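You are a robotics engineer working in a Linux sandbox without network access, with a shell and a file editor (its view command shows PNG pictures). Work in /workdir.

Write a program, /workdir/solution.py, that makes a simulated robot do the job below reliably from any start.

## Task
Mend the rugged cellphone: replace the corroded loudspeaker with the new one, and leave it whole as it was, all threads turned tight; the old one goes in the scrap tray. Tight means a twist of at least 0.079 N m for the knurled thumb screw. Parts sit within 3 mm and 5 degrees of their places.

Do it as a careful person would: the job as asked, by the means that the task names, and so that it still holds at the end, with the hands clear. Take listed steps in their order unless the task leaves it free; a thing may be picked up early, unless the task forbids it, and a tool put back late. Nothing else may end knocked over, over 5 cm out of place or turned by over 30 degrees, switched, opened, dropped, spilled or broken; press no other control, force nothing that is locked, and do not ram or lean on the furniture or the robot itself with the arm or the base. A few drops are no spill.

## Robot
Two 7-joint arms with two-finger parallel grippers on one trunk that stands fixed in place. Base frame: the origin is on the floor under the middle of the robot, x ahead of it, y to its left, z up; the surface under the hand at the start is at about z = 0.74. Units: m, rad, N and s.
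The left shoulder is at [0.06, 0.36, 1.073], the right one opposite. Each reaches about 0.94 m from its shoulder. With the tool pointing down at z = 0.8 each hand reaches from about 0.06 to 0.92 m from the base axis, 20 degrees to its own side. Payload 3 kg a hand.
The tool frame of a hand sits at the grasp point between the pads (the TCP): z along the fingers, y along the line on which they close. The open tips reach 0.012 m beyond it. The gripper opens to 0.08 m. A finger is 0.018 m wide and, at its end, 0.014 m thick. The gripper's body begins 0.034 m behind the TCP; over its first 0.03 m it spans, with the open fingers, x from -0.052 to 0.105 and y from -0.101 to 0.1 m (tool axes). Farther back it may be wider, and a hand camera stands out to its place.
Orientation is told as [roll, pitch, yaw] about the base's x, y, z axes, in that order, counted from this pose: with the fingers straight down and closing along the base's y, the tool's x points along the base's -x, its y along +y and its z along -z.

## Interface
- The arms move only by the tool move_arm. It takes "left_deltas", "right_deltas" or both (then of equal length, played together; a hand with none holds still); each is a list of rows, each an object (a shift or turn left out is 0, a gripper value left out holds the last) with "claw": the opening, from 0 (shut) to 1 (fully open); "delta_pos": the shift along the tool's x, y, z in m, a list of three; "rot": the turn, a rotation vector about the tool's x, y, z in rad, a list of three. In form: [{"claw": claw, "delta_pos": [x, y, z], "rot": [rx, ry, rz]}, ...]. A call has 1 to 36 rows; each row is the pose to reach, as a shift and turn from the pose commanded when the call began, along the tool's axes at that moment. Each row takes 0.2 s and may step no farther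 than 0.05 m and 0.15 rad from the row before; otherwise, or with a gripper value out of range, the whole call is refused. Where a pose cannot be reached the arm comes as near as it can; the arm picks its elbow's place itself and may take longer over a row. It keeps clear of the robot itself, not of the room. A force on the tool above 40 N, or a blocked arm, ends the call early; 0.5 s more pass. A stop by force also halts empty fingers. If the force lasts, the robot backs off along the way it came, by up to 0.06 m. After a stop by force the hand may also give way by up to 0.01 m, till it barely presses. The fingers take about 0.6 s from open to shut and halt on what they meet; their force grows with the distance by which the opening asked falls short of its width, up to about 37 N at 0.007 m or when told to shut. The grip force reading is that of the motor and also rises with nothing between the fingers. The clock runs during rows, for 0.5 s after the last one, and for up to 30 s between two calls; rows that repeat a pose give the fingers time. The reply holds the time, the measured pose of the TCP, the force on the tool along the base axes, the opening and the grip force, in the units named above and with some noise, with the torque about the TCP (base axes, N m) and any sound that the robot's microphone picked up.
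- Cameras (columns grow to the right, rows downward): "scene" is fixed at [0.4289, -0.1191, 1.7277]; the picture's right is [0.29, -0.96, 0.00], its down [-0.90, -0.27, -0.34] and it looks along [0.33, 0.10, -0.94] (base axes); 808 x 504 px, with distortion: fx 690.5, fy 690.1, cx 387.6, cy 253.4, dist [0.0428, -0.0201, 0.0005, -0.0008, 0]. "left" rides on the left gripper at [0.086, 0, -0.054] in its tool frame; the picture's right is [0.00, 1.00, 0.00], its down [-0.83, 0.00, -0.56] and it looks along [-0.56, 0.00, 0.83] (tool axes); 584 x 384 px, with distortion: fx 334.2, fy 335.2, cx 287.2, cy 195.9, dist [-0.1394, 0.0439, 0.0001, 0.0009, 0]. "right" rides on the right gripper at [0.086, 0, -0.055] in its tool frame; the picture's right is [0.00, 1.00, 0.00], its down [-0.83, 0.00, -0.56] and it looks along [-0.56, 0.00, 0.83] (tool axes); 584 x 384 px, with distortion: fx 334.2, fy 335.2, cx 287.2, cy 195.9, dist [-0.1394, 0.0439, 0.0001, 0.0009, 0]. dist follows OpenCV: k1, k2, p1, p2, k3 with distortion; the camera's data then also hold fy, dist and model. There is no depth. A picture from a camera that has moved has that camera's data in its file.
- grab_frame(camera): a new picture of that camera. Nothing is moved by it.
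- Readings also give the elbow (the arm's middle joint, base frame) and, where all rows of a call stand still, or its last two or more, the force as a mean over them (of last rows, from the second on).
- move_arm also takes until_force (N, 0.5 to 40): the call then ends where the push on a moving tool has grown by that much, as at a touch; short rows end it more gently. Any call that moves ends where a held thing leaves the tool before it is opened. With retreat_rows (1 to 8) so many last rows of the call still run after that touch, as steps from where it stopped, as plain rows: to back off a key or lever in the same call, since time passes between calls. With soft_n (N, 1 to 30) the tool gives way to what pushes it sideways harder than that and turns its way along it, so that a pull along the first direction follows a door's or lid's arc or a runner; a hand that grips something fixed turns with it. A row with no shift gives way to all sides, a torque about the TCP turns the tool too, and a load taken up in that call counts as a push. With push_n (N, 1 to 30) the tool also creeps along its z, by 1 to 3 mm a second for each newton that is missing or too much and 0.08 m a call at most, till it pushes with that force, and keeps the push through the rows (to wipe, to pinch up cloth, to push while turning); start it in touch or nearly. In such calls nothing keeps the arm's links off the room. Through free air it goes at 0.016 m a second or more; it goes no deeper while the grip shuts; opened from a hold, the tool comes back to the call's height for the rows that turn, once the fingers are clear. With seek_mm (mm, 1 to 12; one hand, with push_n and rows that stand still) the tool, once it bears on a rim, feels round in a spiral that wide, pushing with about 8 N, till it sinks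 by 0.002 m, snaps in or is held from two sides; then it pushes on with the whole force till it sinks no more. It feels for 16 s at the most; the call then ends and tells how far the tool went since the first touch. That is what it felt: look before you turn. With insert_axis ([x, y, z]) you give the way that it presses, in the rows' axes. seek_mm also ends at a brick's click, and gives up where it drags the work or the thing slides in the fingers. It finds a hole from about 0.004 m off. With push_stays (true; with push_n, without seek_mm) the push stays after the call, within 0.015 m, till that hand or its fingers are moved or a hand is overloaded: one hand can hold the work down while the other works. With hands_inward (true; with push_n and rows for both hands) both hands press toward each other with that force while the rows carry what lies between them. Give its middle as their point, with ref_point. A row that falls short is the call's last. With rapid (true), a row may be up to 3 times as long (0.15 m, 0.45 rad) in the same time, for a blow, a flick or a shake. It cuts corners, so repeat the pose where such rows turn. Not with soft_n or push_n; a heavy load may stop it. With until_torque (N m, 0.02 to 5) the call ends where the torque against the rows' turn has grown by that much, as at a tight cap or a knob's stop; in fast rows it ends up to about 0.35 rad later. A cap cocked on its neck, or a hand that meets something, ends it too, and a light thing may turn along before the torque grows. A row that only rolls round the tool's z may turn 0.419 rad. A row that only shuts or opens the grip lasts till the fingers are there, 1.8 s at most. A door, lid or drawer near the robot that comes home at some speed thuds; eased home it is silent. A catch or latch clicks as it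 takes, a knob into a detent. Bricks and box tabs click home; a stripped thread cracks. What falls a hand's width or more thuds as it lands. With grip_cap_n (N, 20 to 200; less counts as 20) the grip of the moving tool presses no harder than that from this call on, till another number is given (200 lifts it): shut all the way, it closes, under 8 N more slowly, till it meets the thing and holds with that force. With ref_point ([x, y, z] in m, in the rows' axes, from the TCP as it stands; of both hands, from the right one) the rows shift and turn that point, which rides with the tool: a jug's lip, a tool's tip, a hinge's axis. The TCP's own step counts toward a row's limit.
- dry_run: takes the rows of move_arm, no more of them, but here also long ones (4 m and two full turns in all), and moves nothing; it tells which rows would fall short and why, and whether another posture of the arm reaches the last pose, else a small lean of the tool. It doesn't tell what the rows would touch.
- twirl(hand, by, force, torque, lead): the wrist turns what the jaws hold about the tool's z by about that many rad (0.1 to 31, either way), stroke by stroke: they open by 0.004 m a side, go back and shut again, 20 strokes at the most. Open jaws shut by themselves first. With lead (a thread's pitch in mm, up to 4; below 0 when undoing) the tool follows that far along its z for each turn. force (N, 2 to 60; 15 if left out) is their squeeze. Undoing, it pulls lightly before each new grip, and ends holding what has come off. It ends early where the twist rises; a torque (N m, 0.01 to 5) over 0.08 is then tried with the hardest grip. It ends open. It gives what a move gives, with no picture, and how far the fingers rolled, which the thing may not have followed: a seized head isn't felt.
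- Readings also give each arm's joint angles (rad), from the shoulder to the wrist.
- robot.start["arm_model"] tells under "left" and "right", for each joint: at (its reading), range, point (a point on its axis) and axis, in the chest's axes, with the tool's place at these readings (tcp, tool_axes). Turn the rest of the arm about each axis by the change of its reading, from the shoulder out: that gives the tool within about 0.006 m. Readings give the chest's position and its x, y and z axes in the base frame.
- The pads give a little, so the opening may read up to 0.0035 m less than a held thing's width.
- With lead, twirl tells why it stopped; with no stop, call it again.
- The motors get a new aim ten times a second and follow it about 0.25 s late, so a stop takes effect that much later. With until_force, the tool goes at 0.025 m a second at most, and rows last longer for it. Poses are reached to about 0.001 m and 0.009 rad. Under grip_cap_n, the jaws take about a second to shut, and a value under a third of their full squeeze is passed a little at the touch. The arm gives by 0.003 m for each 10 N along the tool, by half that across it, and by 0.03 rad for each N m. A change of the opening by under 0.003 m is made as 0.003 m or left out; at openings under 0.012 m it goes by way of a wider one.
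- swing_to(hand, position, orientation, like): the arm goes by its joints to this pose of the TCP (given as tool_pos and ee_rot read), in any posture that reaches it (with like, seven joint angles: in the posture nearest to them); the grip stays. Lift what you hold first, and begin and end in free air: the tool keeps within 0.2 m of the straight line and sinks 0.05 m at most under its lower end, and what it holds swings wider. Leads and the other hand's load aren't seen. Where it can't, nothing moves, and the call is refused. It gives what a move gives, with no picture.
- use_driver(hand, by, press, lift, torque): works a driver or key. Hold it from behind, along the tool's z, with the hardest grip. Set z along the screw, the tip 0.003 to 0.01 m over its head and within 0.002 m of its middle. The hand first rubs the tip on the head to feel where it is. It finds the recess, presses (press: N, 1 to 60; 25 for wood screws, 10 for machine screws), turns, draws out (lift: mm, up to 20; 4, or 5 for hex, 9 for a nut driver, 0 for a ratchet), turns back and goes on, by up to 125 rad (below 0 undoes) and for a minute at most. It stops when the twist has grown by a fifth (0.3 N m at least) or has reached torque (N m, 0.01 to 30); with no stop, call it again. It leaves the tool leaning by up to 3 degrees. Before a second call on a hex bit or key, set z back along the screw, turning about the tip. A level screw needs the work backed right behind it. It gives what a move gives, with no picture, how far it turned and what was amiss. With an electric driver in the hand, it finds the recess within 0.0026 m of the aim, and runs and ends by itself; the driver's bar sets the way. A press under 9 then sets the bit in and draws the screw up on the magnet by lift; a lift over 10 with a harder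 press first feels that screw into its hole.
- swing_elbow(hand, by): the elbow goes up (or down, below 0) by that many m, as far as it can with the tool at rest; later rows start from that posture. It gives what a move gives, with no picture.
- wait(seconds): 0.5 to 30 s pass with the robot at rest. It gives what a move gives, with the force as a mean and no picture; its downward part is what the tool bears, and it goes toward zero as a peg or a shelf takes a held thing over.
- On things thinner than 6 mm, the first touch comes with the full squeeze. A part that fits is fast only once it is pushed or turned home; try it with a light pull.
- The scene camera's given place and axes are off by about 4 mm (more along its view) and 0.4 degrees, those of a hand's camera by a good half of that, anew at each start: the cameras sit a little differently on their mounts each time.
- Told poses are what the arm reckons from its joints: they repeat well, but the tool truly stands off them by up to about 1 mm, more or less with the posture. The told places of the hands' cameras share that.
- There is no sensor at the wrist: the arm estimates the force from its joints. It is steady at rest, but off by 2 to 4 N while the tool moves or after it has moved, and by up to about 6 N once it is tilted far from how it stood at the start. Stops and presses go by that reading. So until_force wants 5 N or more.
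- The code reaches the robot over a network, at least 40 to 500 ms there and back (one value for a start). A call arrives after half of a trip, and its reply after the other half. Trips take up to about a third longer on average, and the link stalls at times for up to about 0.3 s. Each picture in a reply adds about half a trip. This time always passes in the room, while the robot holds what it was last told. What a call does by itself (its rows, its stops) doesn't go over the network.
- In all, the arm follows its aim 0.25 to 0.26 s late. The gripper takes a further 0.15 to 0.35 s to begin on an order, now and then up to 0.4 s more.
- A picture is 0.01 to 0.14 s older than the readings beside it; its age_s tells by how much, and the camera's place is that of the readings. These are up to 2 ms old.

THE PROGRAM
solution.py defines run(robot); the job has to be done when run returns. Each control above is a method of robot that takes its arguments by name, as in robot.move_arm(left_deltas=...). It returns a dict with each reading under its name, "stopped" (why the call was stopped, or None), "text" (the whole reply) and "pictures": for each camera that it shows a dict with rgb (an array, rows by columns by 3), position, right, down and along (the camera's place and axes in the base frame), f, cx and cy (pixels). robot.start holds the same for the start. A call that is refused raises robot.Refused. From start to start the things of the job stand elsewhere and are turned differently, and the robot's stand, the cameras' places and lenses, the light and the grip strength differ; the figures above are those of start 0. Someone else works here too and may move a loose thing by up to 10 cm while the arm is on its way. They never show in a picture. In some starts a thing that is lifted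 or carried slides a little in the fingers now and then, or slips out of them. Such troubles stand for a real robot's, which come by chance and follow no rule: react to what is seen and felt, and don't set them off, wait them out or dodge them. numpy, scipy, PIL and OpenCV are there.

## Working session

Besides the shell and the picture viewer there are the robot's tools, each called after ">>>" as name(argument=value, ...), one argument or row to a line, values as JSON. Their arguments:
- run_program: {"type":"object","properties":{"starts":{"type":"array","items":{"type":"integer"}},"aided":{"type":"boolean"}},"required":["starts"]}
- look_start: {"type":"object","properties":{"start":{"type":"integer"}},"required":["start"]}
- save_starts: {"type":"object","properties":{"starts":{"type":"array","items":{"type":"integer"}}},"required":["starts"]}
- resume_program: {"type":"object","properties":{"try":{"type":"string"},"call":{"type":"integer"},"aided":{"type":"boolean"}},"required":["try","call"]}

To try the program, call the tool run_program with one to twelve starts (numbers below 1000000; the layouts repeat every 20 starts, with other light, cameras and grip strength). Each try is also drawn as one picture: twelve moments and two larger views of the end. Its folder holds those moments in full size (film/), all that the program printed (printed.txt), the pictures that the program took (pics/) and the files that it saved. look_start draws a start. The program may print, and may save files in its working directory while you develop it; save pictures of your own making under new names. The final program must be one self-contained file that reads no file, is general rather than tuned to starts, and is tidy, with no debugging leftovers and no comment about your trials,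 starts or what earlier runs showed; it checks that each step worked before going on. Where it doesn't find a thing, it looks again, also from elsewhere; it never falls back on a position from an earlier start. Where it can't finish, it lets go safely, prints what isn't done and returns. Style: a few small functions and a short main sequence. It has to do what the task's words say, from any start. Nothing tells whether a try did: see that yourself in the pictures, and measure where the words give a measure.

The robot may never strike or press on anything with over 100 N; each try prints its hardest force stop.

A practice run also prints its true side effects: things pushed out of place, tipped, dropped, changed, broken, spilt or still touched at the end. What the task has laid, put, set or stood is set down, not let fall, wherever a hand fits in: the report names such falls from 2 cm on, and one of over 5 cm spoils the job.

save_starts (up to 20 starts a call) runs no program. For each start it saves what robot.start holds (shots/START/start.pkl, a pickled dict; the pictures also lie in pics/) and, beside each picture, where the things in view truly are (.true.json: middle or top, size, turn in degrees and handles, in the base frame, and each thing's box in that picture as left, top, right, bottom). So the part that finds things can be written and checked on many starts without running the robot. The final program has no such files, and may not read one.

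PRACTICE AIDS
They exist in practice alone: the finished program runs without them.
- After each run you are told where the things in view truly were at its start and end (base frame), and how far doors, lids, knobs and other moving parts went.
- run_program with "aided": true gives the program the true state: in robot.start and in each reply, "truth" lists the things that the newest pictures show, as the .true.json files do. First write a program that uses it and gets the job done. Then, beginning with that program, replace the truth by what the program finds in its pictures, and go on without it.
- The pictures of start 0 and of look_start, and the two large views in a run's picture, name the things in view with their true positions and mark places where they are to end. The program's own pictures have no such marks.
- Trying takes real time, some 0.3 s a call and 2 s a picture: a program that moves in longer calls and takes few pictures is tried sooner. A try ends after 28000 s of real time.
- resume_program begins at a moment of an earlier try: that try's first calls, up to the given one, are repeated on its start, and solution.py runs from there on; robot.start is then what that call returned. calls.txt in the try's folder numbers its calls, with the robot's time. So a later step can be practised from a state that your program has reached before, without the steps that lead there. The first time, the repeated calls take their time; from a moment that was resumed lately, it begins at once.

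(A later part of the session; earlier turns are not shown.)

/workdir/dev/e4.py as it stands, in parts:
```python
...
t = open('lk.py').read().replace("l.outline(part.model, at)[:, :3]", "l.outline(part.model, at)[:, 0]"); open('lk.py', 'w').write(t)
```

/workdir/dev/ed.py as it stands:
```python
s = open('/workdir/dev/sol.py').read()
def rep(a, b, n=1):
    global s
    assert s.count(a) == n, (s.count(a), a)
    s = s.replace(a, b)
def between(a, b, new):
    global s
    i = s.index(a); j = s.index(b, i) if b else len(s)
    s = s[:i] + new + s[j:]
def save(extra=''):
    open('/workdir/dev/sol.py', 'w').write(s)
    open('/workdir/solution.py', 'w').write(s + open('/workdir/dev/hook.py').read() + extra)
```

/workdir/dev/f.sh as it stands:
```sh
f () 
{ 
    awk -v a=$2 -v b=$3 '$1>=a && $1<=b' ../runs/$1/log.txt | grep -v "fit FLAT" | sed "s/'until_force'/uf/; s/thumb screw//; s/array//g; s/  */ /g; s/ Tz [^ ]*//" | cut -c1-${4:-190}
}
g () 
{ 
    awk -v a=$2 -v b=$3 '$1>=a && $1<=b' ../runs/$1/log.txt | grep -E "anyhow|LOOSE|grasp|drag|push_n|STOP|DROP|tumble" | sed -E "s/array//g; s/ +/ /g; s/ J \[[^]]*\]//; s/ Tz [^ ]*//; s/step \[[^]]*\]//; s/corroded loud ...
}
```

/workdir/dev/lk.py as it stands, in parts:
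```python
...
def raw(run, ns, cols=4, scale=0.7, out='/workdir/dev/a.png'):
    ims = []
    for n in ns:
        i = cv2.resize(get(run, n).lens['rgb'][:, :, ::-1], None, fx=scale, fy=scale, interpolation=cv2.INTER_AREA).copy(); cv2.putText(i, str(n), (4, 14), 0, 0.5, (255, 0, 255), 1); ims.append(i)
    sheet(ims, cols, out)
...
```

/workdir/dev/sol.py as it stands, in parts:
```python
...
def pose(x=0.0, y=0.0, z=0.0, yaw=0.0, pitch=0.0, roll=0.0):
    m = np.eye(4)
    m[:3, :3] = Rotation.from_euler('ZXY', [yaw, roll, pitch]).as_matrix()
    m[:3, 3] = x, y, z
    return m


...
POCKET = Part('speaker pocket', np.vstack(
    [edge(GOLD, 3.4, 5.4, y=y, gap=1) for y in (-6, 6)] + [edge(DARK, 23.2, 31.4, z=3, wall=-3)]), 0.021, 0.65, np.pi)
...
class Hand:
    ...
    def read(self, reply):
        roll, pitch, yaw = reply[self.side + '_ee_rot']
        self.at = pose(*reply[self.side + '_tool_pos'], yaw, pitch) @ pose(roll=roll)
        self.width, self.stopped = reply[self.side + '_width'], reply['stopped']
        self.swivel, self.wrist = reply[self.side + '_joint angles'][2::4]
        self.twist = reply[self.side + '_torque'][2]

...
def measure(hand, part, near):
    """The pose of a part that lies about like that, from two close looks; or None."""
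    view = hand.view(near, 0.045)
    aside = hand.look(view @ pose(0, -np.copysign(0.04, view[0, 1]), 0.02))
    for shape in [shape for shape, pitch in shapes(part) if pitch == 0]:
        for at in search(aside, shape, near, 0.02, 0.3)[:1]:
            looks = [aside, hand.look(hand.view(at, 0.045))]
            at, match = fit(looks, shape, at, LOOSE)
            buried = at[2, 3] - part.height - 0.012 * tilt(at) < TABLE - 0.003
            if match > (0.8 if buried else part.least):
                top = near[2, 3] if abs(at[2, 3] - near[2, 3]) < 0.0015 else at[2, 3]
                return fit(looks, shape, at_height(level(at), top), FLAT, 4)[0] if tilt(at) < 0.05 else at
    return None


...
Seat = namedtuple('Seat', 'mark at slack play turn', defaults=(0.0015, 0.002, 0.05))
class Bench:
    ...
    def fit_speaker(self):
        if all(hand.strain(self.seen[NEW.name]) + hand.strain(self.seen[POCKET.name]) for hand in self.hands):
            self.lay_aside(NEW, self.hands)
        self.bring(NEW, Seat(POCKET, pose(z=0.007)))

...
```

```bash
cd /workdir/dev; . ./f.sh; g 043_start102 72 275 200; f 043_start102 72 80
```

```text
 76 289.2 move_ l 18 [636.7 234.7 811.4 -0.2 -0.1 0.2] F [ 0.9 -0.1 1.4] w 0.0 g 26.3 STOP ['stopped in row 18 (left hand): the held thing left the tool; the commanded pose is now the measured one']
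 84 297.7 anyhow upper thumb screw [26, 27, 28] [(0.87, ([707.9, 169.7, 746.9, -3.2, 57.3, 0.0]))] true [677, 251, 748, -68.0, 90]
 90 312.8 anyhow upper thumb screw [29, 30, 31] [(0.8, ([722.8, 201.4, 775.7, 1.1, -0.0, -0.0]))] true [677, 251, 748, -68.0, 90]
 96 325.6 anyhow upper thumb screw [32, 33, 34] [(1.15, ([669.2, 250.9, 750.0, 136.1, 57.3, -0.0]))] true [677, 251, 748, -68.0, 90]
 101 334.7 fit LOOSE screw stand [35, 36] [637.9 209.6 742.4 -0.0 0.3 0.0] 1.0  true [638, 210, 746, -90.0, 0]
 109 343.1 anyhow upper thumb screw [37, 38, 39] [(0.9, ([703.6, 184.9, 748.1, -4.3, 57.3, 0.0]))] true [677, 251, 748, -68.0, 90]
 114 359.3 move_ l 25 {uf: 8} [695.9 221.2 795.1 0.0 -0.4 0.0] F [0.1 0.1 0.7] w 0.0302 g 0.0 STOP 
 116 361.3 grasp NOGRIP upper thumb screw [695.3 221.7 748.5 0.2 0.0 0.0] true [677, 251, 748, -68.0, 90]
 124 369.7 anyhow upper thumb screw [41, 42, 43] [(0.67, ([719.8, 228.6, 783.4, 87.6, 90.0, -0.0]))] true [677, 251, 748, -68.0, 90]
 130 384.4 anyhow upper thumb screw [44, 45, 46] [(0.81, ([710.6, 248.2, 792.3, 0.7, 0.0, -0.0]))] true [677, 251, 748, -68.0, 90]
 137 398.1 anyhow upper thumb screw [47, 48, 49] [(1.17, ([671.4, 250.9, 746.8, 147.4, 57.3, -0.0]))] true [677, 251, 748, -68.0, 90]
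 140 410.4 move_ l 25 {uf: 8} [675.4 247.3 800.9 148.0 1.1 -0.4] F [-1.1 -1.2 3.0] w 0.0234 g 0.1 STOP 
 142 412.2 grasp NOGRIP upper thumb screw [674.3 249.1 748.6 147.4 0.0 0.0] true [677, 251, 748, -68.0, 90]
 147 427.7 move_ l 25 {uf: 6} [674.3 249.3 767.8 0.0 -0.2 0.0] F [ 1.4 -0.6 0.0] w 0.0 g 27.0 STOP 
 148 435.5 move_ l 36 {'push_n': 7, uf: 12} [668.1 293.8 757.2 -0.2 -0.6 0.0] F [ 1.4 -1.3 1.7] w 0.0 g 26.8 
 149 438.2 drag [671.4 250.9 746.8 147.4 57.3 -0.0] [666.0 295.3 746.8 147.4 57.3 -0.0] true [673, 262, 748, -91.0, 90]
 157 446.8 anyhow upper thumb screw [51, 52, 53] [(1.0, ([675.2, 267.0, 749.9, 18.1, 57.3, 0.0]))] true [673, 262, 748, -91.0, 90]
 159 462.0 move_ l 25 {uf: 8} [672.4 266.4 763.8 18.2 -0.3 -0.2] F [-2.4 -1.2 2.4] w 0.0302 g 0.0 STOP 
 161 465.1 grasp NOGRIP upper thumb screw [672.0 266.0 751.8 18.1 0.0 0.0] true [673, 262, 748, -91.0, 90]
 170 474.4 anyhow upper thumb screw [54, 55, 56] [(1.12, ([ 665.8, 260.0, 749.8, -138.7, 57.3, 0.0]))] true [673, 262, 748, -91.0, 90]
 172 489.9 move_ l 25 {uf: 8} [ 668.1 262.5 775.3 -138.8 0.1 0.3] F [ 2.6 -1.1 0.3] w 0.0234 g 0.1 STOP 
 174 492.6 grasp NOGRIP upper thumb screw [ 668.3 262.2 751.6 -138.7 0.0 0.0] true [673, 262, 748, -91.0, 90]
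 178 505.3 move_ l 25 {uf: 6} [668.4 262.2 767.9 0.1 -0.1 0.0] F [-0.6 -0.4 1.1] w 0.0 g 26.5 STOP 
 179 513.1 move_ l 36 {'push_n': 7, uf: 12} [642.0 296.9 752.2 0.1 -0.2 0.0] F [ 2.5 -1.6 5.0] w 0.0 g 26.3 
 180 515.9 drag [ 665.8 260.0 749.8 -138.7 57.3 0.0] [ 638.5 295.9 749.8 -138.7 57.3 0.0] true [656, 269, 749, 130.0, 180]
 188 524.1 anyhow upper thumb screw [58, 59, 60] [(1.17, ([ 655.9, 269.0, 739.4, -133.4, -180.0, 0.0]))] true [656, 269, 749, 130.0, 180]
 190 539.7 move_ l 25 {uf: 8} [656.3 269.2 766.1 46.6 -0.2 -0.5] F [-1.9 0.1 2.0] w 0.0299 g 0.0 STOP 
 192 542.7 grasp NOGRIP upper thumb screw [655.9 269.0 747.4 46.6 0.0 0.0] true [656, 269, 749, 130.0, 180]
 201 552.0 anyhow upper thumb screw [61, 62, 63] [(1.2, ([656.1, 269.1, 739.1, -17.7, 180.0, 0.0]))] true [656, 269, 749, 130.0, 180]
 205 568.9 grasp ok upper thumb screw [656.1 269.1 747.1 -17.7 0.0 0.0] true [656, 269, 749, 130.0, 178]
 209 584.5 move_ l 9 {uf: 6} [553.8 337.8 755.0 -92.8 -0.6 0.1] F [ 0.7 0.7 -0.3] w 0.0144 g 33.9 STOP 
 211 588.4 tumbled upper thumb screw [656.1 269.1 739.1 -17.7 180.0 0.0] -> [554.7 337.7 750.0 -92.6 180.0 0.0]
 219 599.6 anyhow upper thumb screw [64, 65, 66] [(1.36, ([ 555.4, 338.0, 739.3, -79.9, -180.0, 0.0]))] true [555, 338, 749, 55.0, 180]
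 222 619.1 move_ l 2 {uf: 8} [554.9 341.0 756.5 100.1 54.8 0.2] F [-1.4 -3.5 0.7] w 0.0295 g 0.1 STOP 
 223 620.3 grasp ok upper thumb screw [554.9 341.2 745.6 100.1 55.0 0.0] true [556, 338, 749, 55.0, 180]
 228 642.1 move_ l 9 {uf: 6} [555.5 354.9 755.3 -92.2 -35.3 -0.3] F [-0.3 -0.8 2.7] w 0.0144 g 34.0 STOP 
 230 645.8 tumbled upper thumb screw [555.4 338.0 739.3 100.1 180.0 -0.0] -> [554.7 337.7 750.0 -92.6 90.0 0.0]
 238 656.8 anyhow upper thumb screw [67, 68, 69] [(1.28, ([554.3, 338.6, 746.8, -92.2, 90.0, -0.0]))] true [554, 348, 748, 178.0, 90]
 242 675.7 grasp ok upper thumb screw [554.3 339.3 749.1 -92.2 55.0 0.0] true [555, 348, 748, 178.0, 90]
 246 689.0 move_ l 9 {uf: 6} [555.0 343.1 757.4 -92.7 22.0 0.0] F [-1.4 0.1 -0.7] w 0.0148 g 34.0 STOP 
 248 692.9 tumbled upper thumb screw [554.3 338.6 746.8 -92.2 90.0 -0.0] -> [554.7 337.7 750.0 -92.6 57.3 0.0]
 257 705.0 anyhow upper thumb screw [70, 71, 72] [(1.26, ([554.4, 338.3, 750.2, -96.3, 57.3, 0.0]))] true [555, 346, 746, 156.0, 58]
 261 723.5 grasp ok upper thumb screw [554.4 338.4 750.3 -96.3 55.0 0.0] true [555, 346, 746, 156.0, 58]
 269 744.3 move_ l 15 {uf: 6} [632.8 235.3 773.0 0.1 -2.7 -0.1] F [-0.9 1.1 -1.4] w 0.0148 g 34.1 STOP 
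 273 748.6 move_ l 15 {uf: 6} [631.3 235.2 773.9 0.1 -2.7 -0.1] F [ 0.4 -0.8 -0.1] w 0.0148 g 33.6 STOP 
 72 278.2 move_ l 2 {uf: 20} [557.9 64.6 811.1 104.1 -0.1 0.1] J [ 64 35 -32 32 113] F [ 0.2 -1.4 -0.7] w 0.0148 g 33.7 
 73 279.2 swing l 0 {'by': 0.2} [558.2 64.7 811.3 104.1 -0.1 0.1] J [ 59 33 -28 28 116] F [ 0.7 -0.3 0.3] w 0.0148 g 33.8 ['left hand out of reach, approached as far as the arm can: row 1']
 74 284.8 move_ l 25 [538.0 139.4 811.0 0.3 -0.2 0.2] J [ 38 24 -12 10 18] F [0.3 0.0 0.2] w 0.0148 g 34.0 
 75 284.8 fit HELD [25] [539.5 139.4 810.7 0.3 -0.2 0.2] 1.0 step [ 1.6 -0.0 -0.0 0.0 -0.0 -0.0] true [539, 139, 802, -78.0, 0]
 75 284.8 insert grip [ 1.5 -0.0 -0.3 -0.0 0.1 0.0] goal [638.1 234.6 762.5 0.0 -0.0 -0.0]
 76 289.2 move_ l 18 [636.7 234.7 811.4 -0.2 -0.1 0.2] J [ 26 31 -14 13 3] F [ 0.9 -0.1 1.4] w 0.0 g 26.3 STOP ['stopped in row 18 (left hand): the held thing left the tool; the commanded po
 77 290.0 move_ l 1 {uf: 20} [636.8 234.8 811.3 -0.2 -0.1 0.2] J [ 26 31 -14 13 3] F [ 0.9 -0.2 1.2] w 0.0 g 26.7 
 78 292.4 move_ l 8 [537.4 221.1 870.5 34.5 0.1 -0.3] J [ 40 12 -23 10 43] F [ 1.9 -1.0 -0.5] w 0.0796 g 0.0 
 80 293.4 swing l 0 {'by': 0.2} [537.5 221.1 870.3 34.5 0.1 -0.3] J [ 40 12 -23 10 43] F [ 1.9 -1.0 -0.9] w 0.0796 g 0.1 ['left hand out of reach, approached as far as the arm can: row 1']
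```

```bash
cd /workdir/dev; cat lk.py; cat t12.py
```

```text
import sys; sys.path.insert(0, '/workdir/dev')
import pickle, importlib, sol
from sol import *
np.set_printoptions(suppress=True, linewidth=250, precision=2, floatmode='fixed')
def show(m): n = numbers(m); return np.r_[n[:3] * 1000, np.degrees(n[3:])]
def small(s): return np.r_[s[:3] * 1000, np.degrees(s[3:])]
def get(run, n):
    d = pickle.load(open(f'/workdir/runs/{run}/L{n:03d}.pkl', 'rb')); p = dict(d['pic']); p['rgb'] = cv2.imdecode(p['rgb'], 1)
    l = Look(p, d['hand'], d['mount']); l.d = d; l.n = n; return l
def fits(run): return pickle.load(open(f'/workdir/runs/{run}/fits.pkl', 'rb'))
def draw(l, part=None, at=None, size=420, gamma=0.8):
    im = l.lens['rgb']
    if part is None: c = np.array([292, 192.]); half = 292
    else:
        uv = l.pixels(place(at, l.outline(part.model, at)[:, 0])); c = (uv.max(0) + uv.min(0)) / 2; half = max((uv.max(0) - uv.min(0)).max() * 0.6, 35)
    k = size / 2 / half
    out = cv2.warpAffine(((im / 255.) ** gamma * 255).astype(np.uint8), np.array([[k, 0, size / 2 - k * c[0]], [0, k, size / 2 - k * c[1]]]), (size, size), flags=cv2.INTER_CUBIC)[:, :, ::-1].copy()
    if part is not None:
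        for p in (uv - c) * k + size / 2: cv2.circle(out, (int(p[0] * 8), int(p[1] * 8)), 10, (255, 0, 255), -1, cv2.LINE_AA, 3)
        for p in (l.edges(part.model, at, 2)[1] - c) * k + size / 2: cv2.circle(out, (int(p[0] * 8), int(p[1] * 8)), 8, (0, 255, 0), -1, cv2.LINE_AA, 3)
    cv2.putText(out, str(l.n), (4, 14), 0, 0.5, (255, 0, 255), 1)
    return out
def sheet(ims, cols, out='/workdir/dev/a.png'):
    ims = list(ims)
    while len(ims) % cols: ims.append(0 * ims[0])
    cv2.imwrite(out, np.vstack([np.hstack(ims[i:i + cols]) for i in range(0, len(ims), cols)]))
def raw(run, ns, cols=4, scale=0.7, out='/workdir/dev/a.png'):
    ims = []
    for n in ns:
        i = cv2.resize(get(run, n).lens['rgb'][:, :, ::-1], None, fx=scale, fy=scale, interpolation=cv2.INTER_AREA).copy(); cv2.putText(i, str(n), (4, 14), 0, 0.5, (255, 0, 255), 1); ims.append(i)
    sheet(ims, cols, out)
if __name__ == '__main__': raw(sys.argv[1], [int(a) for a in sys.argv[2:]])
def old(run, tag, mount):
    d = pickle.load(open(f'/workdir/runs/{run}/{tag}.pkl', 'rb')); t = np.eye(4); t[:3, :3] = d['R']; t[:3, 3] = d['p']
    l = Look(d['pic'], t @ FLIP, mount); l.n = run[:3] + tag; l.d = d; return l
from lk import *
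import glob, time
from multiprocessing import Pool
jobs = []
PARTS = {p.name: p for p in (SHELL, BATTERY, FRAME, NEW, OLD, SCREW)}
for d in sorted(glob.glob('/workdir/runs/025_start*')):
    for k, x in enumerate(pickle.load(open(d + '/drops.pkl', 'rb'))):
        if x['true'] and any(a in x['part'] for a in sys.argv[1:]) and (x['true'][4] > 30 or 'all' in sys.argv): jobs.append((d.split('/')[-1], PARTS[x['part']], x['looks'][:3], x['true']))
if 'screw' in sys.argv:
    jobs += [('032_start60', SCREW, (32,33,34), (685,232,748,0,90)), ('032_start61', SCREW, (41,42,43), (801,180,746,0,57)), ('032_start61', SCREW, (45,46,47), (801,180,746,0,57)), ('032_start62', SCREW, (25,26,27), (601,170,748,0,90)), ('032_start62', SCREW, (29,30,31), (601,170,748,0,90)), ('032_start64', SCREW, (32,33,34), (591,240,748,0,90)), ('032_start65', SCREW, (46,47,48), (673,167,748,0,90)), ('032_start65', SCREW, (53,54,55), (673,167,748,0,90))]
if 'screw' in sys.argv:
    import re
    for d in sorted(glob.glob('/workdir/runs/033_start*')):
        done = set()
        for l in open(d + '/log.txt'):
            m = re.search(r'anyhow \w+ thumb screw (\[[\d, ]*\]).* true (\[.*\])', l)
            if m and eval(m.group(2))[4] > 30 and m.group(2) not in done and (eval(m.group(2))[4] < 70 or len(done) < 2): done.add(m.group(2)); jobs.append((d.split('/')[-1], SCREW, eval(m.group(1)), eval(m.group(2))))
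def one(job):
    cv2.setNumThreads(1)
    run, part, ns, tr = job; looks = [get(run, n) for n in ns]; t = time.time(); tr = np.array(tr)
    found = [a for _, a in anyhow(looks, part, pose(tr[0] / 1000 - 0.03, tr[1] / 1000 - 0.02), 0.11)]
    c = lambda a: place(a, np.array([0, 0, -part.height / 2])) * 1000 - tr[:3]
    m = lambda a: max(np.mean([l.match(s, a) for l in looks]) for s, p in shapes(part) if abs(p - tilt(a)) < 0.8 or p == 0 and part.width > SMALL)
    far = [a for a in found]
    ok = [i for i, a in enumerate(far) if np.linalg.norm(c(a)) < 6]; bad = [a for a in far if np.linalg.norm(c(a)) > 12]
    f = lambda a: f'{m(a):.2f} t{np.degrees(tilt(a)):3.0f} {np.round(c(a)).astype(int)}'
    return f"{run[:3]}_{run[-2:]} {ns[0]} {part.name[:3]} true t{tr[4]:3.0f} z{tr[2]:.0f} | " + (f'#{ok[0]} ' + f(far[ok[0]]) if ok else '-') + ' | other ' + (f(bad[0]) if bad else '-') + f' {time.time() - t:.0f}s'
if __name__ == '__main__':
    for r in Pool(2).imap(one, jobs): print(r, flush=True)
```

```bash
cd /workdir/dev; python3 -c "
from lk import *
raw('043_start102',[26,27,28,32,33,34,51,52,53],3,0.8)"
```

```text
(no output)
```

View /workdir/dev/a.png

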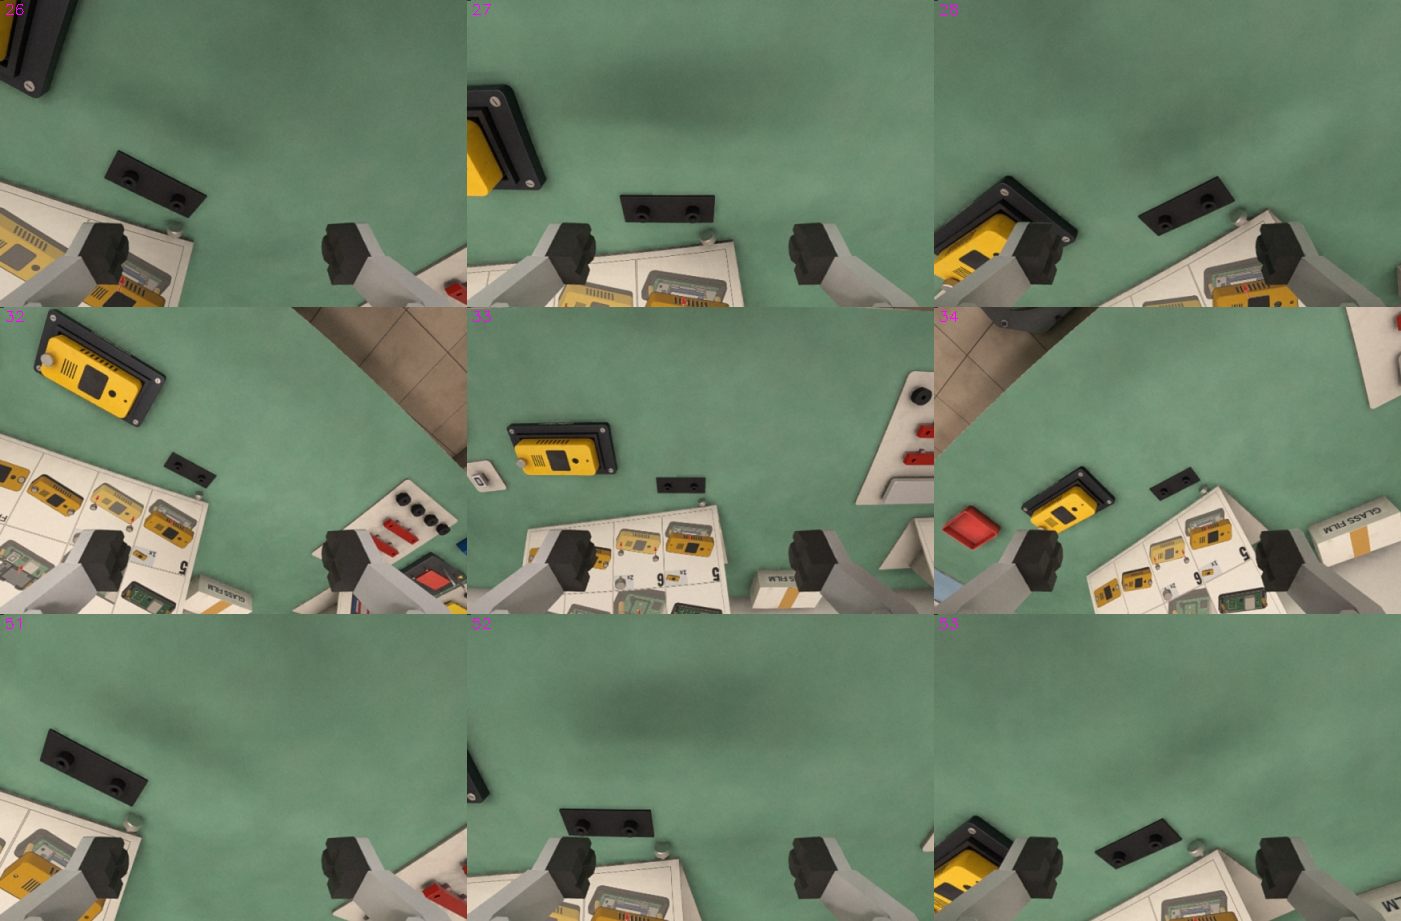

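```bash
cd /workdir/dev; cat > e14.py <<'EOF'
from ed import *
rep("""                top = near[2, 3] if abs(at[2, 3] - near[2, 3]) < 0.0015 else at[2, 3]
""", """                top = near[2, 3] if abs(at[2, 3] - near[2, 3]) < (0.0015 if part.width else 0.003) else at[2, 3]
""")
rep("Seat(POCKET, pose(z=0.007))", "Seat(POCKET, pose(0.0003, 0, 0.007))")
save()
EOF
python3 e14.py; awk 'length>120' sol.py; cp sol.py sol_v4.py; cp sol.py ../solution.py; python3 - <<'EOF'
import ast,re
s=open('/workdir/solution.py').read(); t=ast.parse(s)
names=[n.name for n in ast.walk(t) if isinstance(n,(ast.FunctionDef,ast.ClassDef))]+[x.id for n in t.body if isinstance(n,ast.Assign) for tg in n.targets for x in ast.walk(tg) if isinstance(x,ast.Name)]
print([n for n in names if len(re.findall(r'\b'+n+r'\b',s))<2])
EOF
```

```text
['run']
```

>>> run_program(
  starts=[110,111,112,113,114,115,116,117,118,119,120,121],
)

```text
start 110: the program ran to its end; ended at 1504 s after 513 calls; force stops 0; side effects: none; picture: runs/044_start110/film.png
truly, at the start (base frame, m): new loudspeaker middle [0.752, -0.025, 0.755], turned -57.0 degrees; yellow rear shell middle [0.608, 0.11, 0.771], turned -90.0 degrees; knurled thumb screw middle [0.608, 0.165, 0.782], turned -90.0 degrees; knurled thumb screw middle [0.608, 0.055, 0.782], turned -90.0 degrees; scrap tray top [0.538, -0.13, 0.744], turned -90.0 degrees; scrap tray middle [0.538, -0.13, 0.751], turned -90.0 degrees; spare part rest middle [0.752, -0.025, 0.746], turned -57.0 degrees; screw stand middle [0.688, 0.31, 0.746], turned -90.0 degrees; rugged cellphone middle [0.608, 0.11, 0.766], turned -90.0 degrees; leaflet middle [0.921, 0.102, 0.873], turned -91.0 degrees
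truly, at the end (base frame, m): yellow rear shell middle [0.608, 0.11, 0.771], turned -90.0 degrees; knurled thumb screw middle [0.608, 0.165, 0.782], turned -123.0 degrees; knurled thumb screw middle [0.608, 0.055, 0.782], turned -138.0 degrees; corroded loudspeaker middle [0.539, -0.13, 0.747], turned 0.0 degrees; scrap tray top [0.538, -0.13, 0.744], turned -90.0 degrees; screw stand middle [0.688, 0.309, 0.746], turned -90.0 degrees; scrap tray middle [0.538, -0.13, 0.751], turned -90.0 degrees; module board middle [0.603, -0.675, 0.746], turned -90.0 degrees; rugged cellphone middle [0.608, 0.11, 0.766], turned -90.0 degrees

start 111: the program ran to its end; ended at 1521 s after 519 calls; force stops 0; side effects: none; picture: runs/044_start111/film.png
truly, at the start (base frame, m): new loudspeaker middle [0.847, -0.166, 0.755], turned -124.0 degrees; yellow rear shell middle [0.758, 0.06, 0.771], turned -90.0 degrees; knurled thumb screw middle [0.758, 0.115, 0.782], turned -90.0 degrees; knurled thumb screw middle [0.758, 0.005, 0.782], turned -90.0 degrees; scrap tray top [0.688, -0.18, 0.744], turned -90.0 degrees; scrap tray middle [0.688, -0.18, 0.751], turned -90.0 degrees; rugged cellphone middle [0.758, 0.06, 0.766], turned -90.0 degrees; screw stand middle [0.838, 0.26, 0.746], turned -90.0 degrees; spare part rest middle [0.847, -0.166, 0.746], turned -124.0 degrees
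truly, at the end (base frame, m): yellow rear shell middle [0.758, 0.06, 0.771], turned -90.0 degrees; knurled thumb screw middle [0.758, 0.115, 0.782], turned -141.0 degrees; knurled thumb screw middle [0.758, 0.005, 0.782], turned -120.0 degrees; corroded loudspeaker middle [0.688, -0.18, 0.747], turned 0.0 degrees; scrap tray top [0.688, -0.18, 0.744], turned -90.0 degrees; black thumb nut middle [0.653, 0.636, 0.753], turned -90.0 degrees; scrap tray middle [0.688, -0.18, 0.751], turned -90.0 degrees

start 112: the program ran to its end; ended at 1679 s after 561 calls; force stops 0; side effects: none; picture: runs/044_start112/film.png
truly, at the start (base frame, m): new loudspeaker middle [0.694, -0.214, 0.755], turned -61.0 degrees; yellow rear shell middle [0.658, 0.06, 0.771], turned -90.0 degrees; knurled thumb screw middle [0.658, 0.115, 0.782], turned -90.0 degrees; knurled thumb screw middle [0.658, 0.005, 0.782], turned -90.0 degrees; scrap tray top [0.588, -0.18, 0.744], turned -90.0 degrees; scrap tray middle [0.588, -0.18, 0.751], turned -90.0 degrees; spare part rest middle [0.694, -0.214, 0.746], turned -61.0 degrees; screw stand middle [0.738, 0.26, 0.746], turned -90.0 degrees; rugged cellphone middle [0.658, 0.06, 0.766], turned -90.0 degrees
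truly, at the end (base frame, m): yellow rear shell middle [0.658, 0.06, 0.771], turned -90.0 degrees; knurled thumb screw middle [0.658, 0.115, 0.782], turned -131.0 degrees; knurled thumb screw middle [0.658, 0.005, 0.782], turned -150.0 degrees; corroded loudspeaker middle [0.588, -0.18, 0.747], turned 0.0 degrees; scrap tray top [0.588, -0.18, 0.744], turned -90.0 degrees; scrap tray middle [0.588, -0.18, 0.751], turned -90.0 degrees; spare part rest middle [0.694, -0.214, 0.746], turned -61.0 degrees; screw stand middle [0.738, 0.26, 0.746], turned -90.0 degrees
The lower thumb screw is as tight as the fingers can turn it, which may not be enough.

start 113: the program ran to its end; ended at 1517 s after 507 calls; force stops 0; side effects: none; picture: runs/044_start113/film.png
truly, at the start (base frame, m): new loudspeaker middle [0.692, -0.131, 0.755], turned -94.0 degrees; yellow rear shell middle [0.608, 0.11, 0.771], turned -90.0 degrees; knurled thumb screw middle [0.608, 0.165, 0.782], turned -90.0 degrees; knurled thumb screw middle [0.608, 0.055, 0.782], turned -90.0 degrees; scrap tray top [0.561, -0.072, 0.744], turned -133.0 degrees; screw stand middle [0.688, 0.31, 0.746], turned -90.0 degrees; rugged cellphone middle [0.608, 0.11, 0.766], turned -90.0 degrees; scrap tray middle [0.561, -0.072, 0.751], turned -133.0 degrees; spare part rest middle [0.692, -0.131, 0.746], turned -94.0 degrees; leaflet middle [0.893, 0.043, 0.873], turned -79.0 degrees
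truly, at the end (base frame, m): yellow rear shell middle [0.608, 0.11, 0.771], turned -90.0 degrees; knurled thumb screw middle [0.608, 0.165, 0.782], turned -139.0 degrees; knurled thumb screw middle [0.608, 0.055, 0.782], turned -153.0 degrees; corroded loudspeaker middle [0.561, -0.072, 0.747], turned -43.0 degrees; scrap tray top [0.561, -0.072, 0.744], turned -133.0 degrees; screw stand middle [0.688, 0.311, 0.746], turned -90.0 degrees; module board middle [0.603, -0.675, 0.746], turned -90.0 degrees; rugged cellphone middle [0.608, 0.11, 0.766], turned -90.0 degrees; scrap tray middle [0.561, -0.072, 0.751], turned -133.0 degrees; spare part rest middle [0.692, -0.131, 0.746], turned -94.0 degrees

start 114: the program ran to its end; ended at 1307 s after 482 calls; force stops 0; side effects: rugged body was pushed out of place; picture: runs/044_start114/film.png
truly, at the start (base frame, m): new loudspeaker middle [0.753, -0.029, 0.755], turned -109.0 degrees; yellow rear shell middle [0.608, 0.06, 0.771], turned -90.0 degrees; knurled thumb screw middle [0.608, 0.115, 0.782], turned -90.0 degrees; knurled thumb screw middle [0.608, 0.005, 0.782], turned -90.0 degrees; scrap tray top [0.56, -0.104, 0.744], turned -170.0 degrees; scrap tray middle [0.56, -0.104, 0.751], turned -170.0 degrees; rugged cellphone middle [0.608, 0.06, 0.766], turned -90.0 degrees; screw stand middle [0.688, 0.26, 0.746], turned -90.0 degrees; spare part rest middle [0.753, -0.029, 0.746], turned -109.0 degrees; leaflet middle [0.934, 0.002, 0.873], turned -84.0 degrees
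truly, at the end (base frame, m): yellow rear shell middle [0.457, 0.186, 0.759], turned -55.0 degrees; knurled thumb screw middle [0.425, 0.231, 0.77], turned -116.0 degrees; knurled thumb screw middle [0.489, 0.141, 0.774], turned -113.0 degrees; corroded loudspeaker middle [0.559, -0.101, 0.747], turned -80.0 degrees; scrap tray top [0.56, -0.104, 0.744], turned -170.0 degrees; rugged cellphone middle [0.457, 0.186, 0.754], turned -55.0 degrees; screw stand middle [0.688, 0.26, 0.746], turned -90.0 degrees; scrap tray middle [0.56, -0.104, 0.751], turned -170.0 degrees; clamp rest middle [0.603, 0.72, 0.746], turned -90.0 degrees; module board middle [0.603, -0.725, 0.746], turned -90.0 degrees
Stopped, as the rear shell is nowhere to be seen. Not done: turn the lower thumb screw tight

start 115: the program ran to its end; ended at 2209 s after 684 calls; force stops 0; side effects: none; picture: runs/044_start115/film.png
truly, at the start (base frame, m): new loudspeaker middle [0.72, 0.048, 0.755], turned -85.0 degrees; yellow rear shell middle [0.658, 0.21, 0.771], turned -90.0 degrees; knurled thumb screw middle [0.658, 0.265, 0.782], turned -90.0 degrees; knurled thumb screw middle [0.658, 0.155, 0.782], turned -90.0 degrees; scrap tray top [0.613, 0.042, 0.744], turned -98.0 degrees; rugged cellphone middle [0.658, 0.21, 0.766], turned -90.0 degrees; screw stand middle [0.738, 0.41, 0.746], turned -90.0 degrees; scrap tray middle [0.613, 0.042, 0.751], turned -98.0 degrees
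truly, at the end (base frame, m): yellow rear shell middle [0.658, 0.21, 0.771], turned -90.0 degrees; knurled thumb screw middle [0.658, 0.265, 0.782], turned -141.0 degrees; knurled thumb screw middle [0.658, 0.155, 0.782], turned -122.0 degrees; corroded loudspeaker middle [0.614, 0.042, 0.747], turned 172.0 degrees; scrap tray top [0.612, 0.04, 0.744], turned -98.0 degrees; rugged cellphone middle [0.658, 0.21, 0.766], turned -90.0 degrees; module board middle [0.653, -0.575, 0.746], turned -90.0 degrees; screw stand middle [0.738, 0.41, 0.746], turned -90.0 degrees

start 116: the program ran to its end; ended at 1662 s after 497 calls; force stops 0; side effects: none; picture: runs/044_start116/film.png
truly, at the start (base frame, m): new loudspeaker middle [0.732, -0.062, 0.755], turned -85.0 degrees; yellow rear shell middle [0.658, 0.06, 0.771], turned -90.0 degrees; knurled thumb screw middle [0.658, 0.115, 0.782], turned -90.0 degrees; knurled thumb screw middle [0.658, 0.005, 0.782], turned -90.0 degrees; scrap tray top [0.588, -0.18, 0.744], turned -90.0 degrees; scrap tray middle [0.588, -0.18, 0.751], turned -90.0 degrees; rugged cellphone middle [0.658, 0.06, 0.766], turned -90.0 degrees; spare part rest middle [0.732, -0.062, 0.746], turned -85.0 degrees; screw stand middle [0.738, 0.26, 0.746], turned -90.0 degrees; leaflet middle [0.943, 0.051, 0.873], turned -79.0 degrees
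truly, at the end (base frame, m): yellow rear shell middle [0.658, 0.06, 0.771], turned -90.0 degrees; knurled thumb screw middle [0.658, 0.115, 0.782], turned -131.0 degrees; knurled thumb screw middle [0.658, 0.005, 0.782], turned -121.0 degrees; corroded loudspeaker middle [0.588, -0.18, 0.747], turned 0.0 degrees; scrap tray top [0.588, -0.18, 0.744], turned -90.0 degrees; scrap tray middle [0.588, -0.18, 0.751], turned -90.0 degrees; screw stand middle [0.738, 0.26, 0.746], turned -90.0 degrees

start 117: the program ran to its end; ended at 1451 s after 505 calls; force stops 0; side effects: none; picture: runs/044_start117/film.png
truly, at the start (base frame, m): new loudspeaker middle [0.633, -0.158, 0.755], turned -89.0 degrees; yellow rear shell middle [0.608, 0.11, 0.771], turned -90.0 degrees; knurled thumb screw middle [0.608, 0.165, 0.782], turned -90.0 degrees; knurled thumb screw middle [0.608, 0.055, 0.782], turned -90.0 degrees; scrap tray top [0.538, -0.13, 0.744], turned -90.0 degrees; screw stand middle [0.688, 0.31, 0.746], turned -90.0 degrees; spare part rest middle [0.633, -0.158, 0.746], turned -89.0 degrees; scrap tray middle [0.538, -0.13, 0.751], turned -90.0 degrees; rugged cellphone middle [0.608, 0.11, 0.766], turned -90.0 degrees; leaflet middle [0.881, 0.172, 0.873], turned -100.0 degrees
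truly, at the end (base frame, m): yellow rear shell middle [0.608, 0.11, 0.771], turned -90.0 degrees; knurled thumb screw middle [0.608, 0.165, 0.782], turned -124.0 degrees; knurled thumb screw middle [0.608, 0.055, 0.782], turned -124.0 degrees; corroded loudspeaker middle [0.539, -0.131, 0.747], turned 0.0 degrees; scrap tray top [0.538, -0.13, 0.744], turned -90.0 degrees; screw stand middle [0.687, 0.31, 0.746], turned -90.0 degrees; black thumb nut middle [0.503, 0.686, 0.753], turned -90.0 degrees; scrap tray middle [0.538, -0.13, 0.751], turned -90.0 degrees; spare part rest middle [0.633, -0.158, 0.746], turned -89.0 degrees; module board middle [0.603, -0.675, 0.746], turned -90.0 degrees; rugged cellphone middle [0.608, 0.11, 0.766], turned -90.0 degrees
The upper thumb screw is as tight as the fingers can turn it, which may not be enough.

start 118: the program ran to its end; ended at 789 s after 216 calls; force stops 0; side effects: none; picture: runs/044_start118/film.png
truly, at the start (base frame, m): new loudspeaker middle [0.784, 0.036, 0.755], turned -95.0 degrees; yellow rear shell middle [0.708, 0.16, 0.771], turned -90.0 degrees; knurled thumb screw middle [0.708, 0.215, 0.782], turned -90.0 degrees; knurled thumb screw middle [0.708, 0.105, 0.782], turned -90.0 degrees; scrap tray top [0.67, 0.012, 0.744], turned 80.0 degrees; rugged cellphone middle [0.708, 0.16, 0.766], turned -90.0 degrees; scrap tray middle [0.67, 0.012, 0.751], turned 80.0 degrees; screw stand middle [0.788, 0.36, 0.746], turned -90.0 degrees
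truly, at the end (base frame, m): new loudspeaker middle [0.784, 0.036, 0.755], turned -95.0 degrees; grey inner frame middle [0.708, 0.231, 0.774], turned 89.0 degrees; blue battery middle [0.604, 0.252, 0.744], turned -41.0 degrees; yellow rear shell middle [0.584, 0.159, 0.75], turned 0.0 degrees; knurled thumb screw middle [0.788, 0.383, 0.753], turned -104.0 degrees; knurled thumb screw middle [0.787, 0.335, 0.753], turned -101.0 degrees; corroded loudspeaker middle [0.708, 0.133, 0.764], turned -90.0 degrees; scrap tray top [0.67, 0.012, 0.744], turned 80.0 degrees; module board middle [0.703, -0.625, 0.746], turned -90.0 degrees; screw stand middle [0.788, 0.359, 0.746], turned -90.0 degrees; rugged cellphone middle [0.708, 0.16, 0.766], turned -90.0 degrees; black thumb nut middle [0.603, 0.736, 0.753], turned -90.0 degrees
Stopped, as the inner frame is nowhere to be seen. Not done: take off the inner frame; scrap the old loudspeaker; fit the new loudspeaker; put back the inner frame; put back the battery; put back the rear shell; turn the upper thumb screw tight; turn the lower thumb screw tight

start 119: the program ran to its end; ended at 1388 s after 504 calls; force stops 0; side effects: none; picture: runs/044_start119/film.png
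truly, at the start (base frame, m): new loudspeaker middle [0.683, -0.061, 0.755], turned -84.0 degrees; yellow rear shell middle [0.608, 0.06, 0.771], turned -90.0 degrees; knurled thumb screw middle [0.608, 0.115, 0.782], turned -90.0 degrees; knurled thumb screw middle [0.608, 0.005, 0.782], turned -90.0 degrees; scrap tray top [0.567, -0.123, 0.744], turned 167.0 degrees; scrap tray middle [0.567, -0.123, 0.751], turned 167.0 degrees; rugged cellphone middle [0.608, 0.06, 0.766], turned -90.0 degrees; screw stand middle [0.688, 0.26, 0.746], turned -90.0 degrees; spare part rest middle [0.683, -0.061, 0.746], turned -84.0 degrees
truly, at the end (base frame, m): yellow rear shell middle [0.608, 0.06, 0.771], turned -91.0 degrees; knurled thumb screw middle [0.608, 0.115, 0.782], turned -127.0 degrees; knurled thumb screw middle [0.608, 0.005, 0.782], turned -137.0 degrees; corroded loudspeaker middle [0.568, -0.124, 0.747], turned -103.0 degrees; scrap tray top [0.567, -0.123, 0.744], turned 167.0 degrees; screw stand middle [0.687, 0.259, 0.746], turned -90.0 degrees; scrap tray middle [0.567, -0.123, 0.751], turned 167.0 degrees; clamp rest middle [0.603, 0.72, 0.746], turned -90.0 degrees; module board middle [0.603, -0.725, 0.746], turned -90.0 degrees; rugged cellphone middle [0.608, 0.06, 0.766], turned -90.0 degrees

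start 120: the program ran to its end; ended at 1567 s after 501 calls; force stops 0; side effects: none; picture: runs/044_start120/film.png
truly, at the start (base frame, m): new loudspeaker middle [0.803, -0.219, 0.755], turned -98.0 degrees; yellow rear shell middle [0.708, 0.01, 0.771], turned -90.0 degrees; knurled thumb screw middle [0.708, 0.065, 0.782], turned -90.0 degrees; knurled thumb screw middle [0.708, -0.045, 0.782], turned -90.0 degrees; scrap tray top [0.638, -0.23, 0.744], turned -90.0 degrees; scrap tray middle [0.638, -0.23, 0.751], turned -90.0 degrees; rugged cellphone middle [0.708, 0.01, 0.766], turned -90.0 degrees; screw stand middle [0.788, 0.21, 0.746], turned -90.0 degrees; spare part rest middle [0.803, -0.219, 0.746], turned -98.0 degrees; leaflet middle [0.951, 0.093, 0.873], turned -94.0 degrees
truly, at the end (base frame, m): yellow rear shell middle [0.708, 0.01, 0.771], turned -90.0 degrees; knurled thumb screw middle [0.708, 0.065, 0.782], turned -142.0 degrees; knurled thumb screw middle [0.708, -0.045, 0.782], turned -137.0 degrees; corroded loudspeaker middle [0.638, -0.23, 0.747], turned -180.0 degrees; scrap tray top [0.638, -0.23, 0.744], turned -90.0 degrees; black thumb nut middle [0.603, 0.586, 0.753], turned -90.0 degrees; scrap tray middle [0.638, -0.23, 0.751], turned -90.0 degrees

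start 121: the program ran to its end; ended at 1439 s after 505 calls; force stops 0; side effects: none; picture: runs/044_start121/film.png
truly, at the start (base frame, m): new loudspeaker middle [0.687, -0.163, 0.755], turned -75.0 degrees; yellow rear shell middle [0.658, 0.11, 0.771], turned -90.0 degrees; knurled thumb screw middle [0.658, 0.165, 0.782], turned -90.0 degrees; knurled thumb screw middle [0.658, 0.055, 0.782], turned -90.0 degrees; scrap tray top [0.619, -0.053, 0.744], turned -173.0 degrees; spare part rest middle [0.687, -0.163, 0.746], turned -75.0 degrees; scrap tray middle [0.619, -0.053, 0.751], turned -173.0 degrees; rugged cellphone middle [0.658, 0.11, 0.766], turned -90.0 degrees; screw stand middle [0.738, 0.31, 0.746], turned -90.0 degrees
truly, at the end (base frame, m): yellow rear shell middle [0.658, 0.11, 0.771], turned -90.0 degrees; knurled thumb screw middle [0.658, 0.165, 0.782], turned 38.0 degrees; knurled thumb screw middle [0.658, 0.055, 0.782], turned -146.0 degrees; corroded loudspeaker middle [0.619, -0.054, 0.747], turned -83.0 degrees; scrap tray top [0.619, -0.053, 0.744], turned -173.0 degrees; screw stand middle [0.738, 0.31, 0.746], turned -91.0 degrees; spare part rest middle [0.687, -0.163, 0.746], turned -75.0 degrees; module board middle [0.653, -0.675, 0.746], turned -90.0 degrees; rugged cellphone middle [0.658, 0.11, 0.766], turned -90.0 degrees
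```

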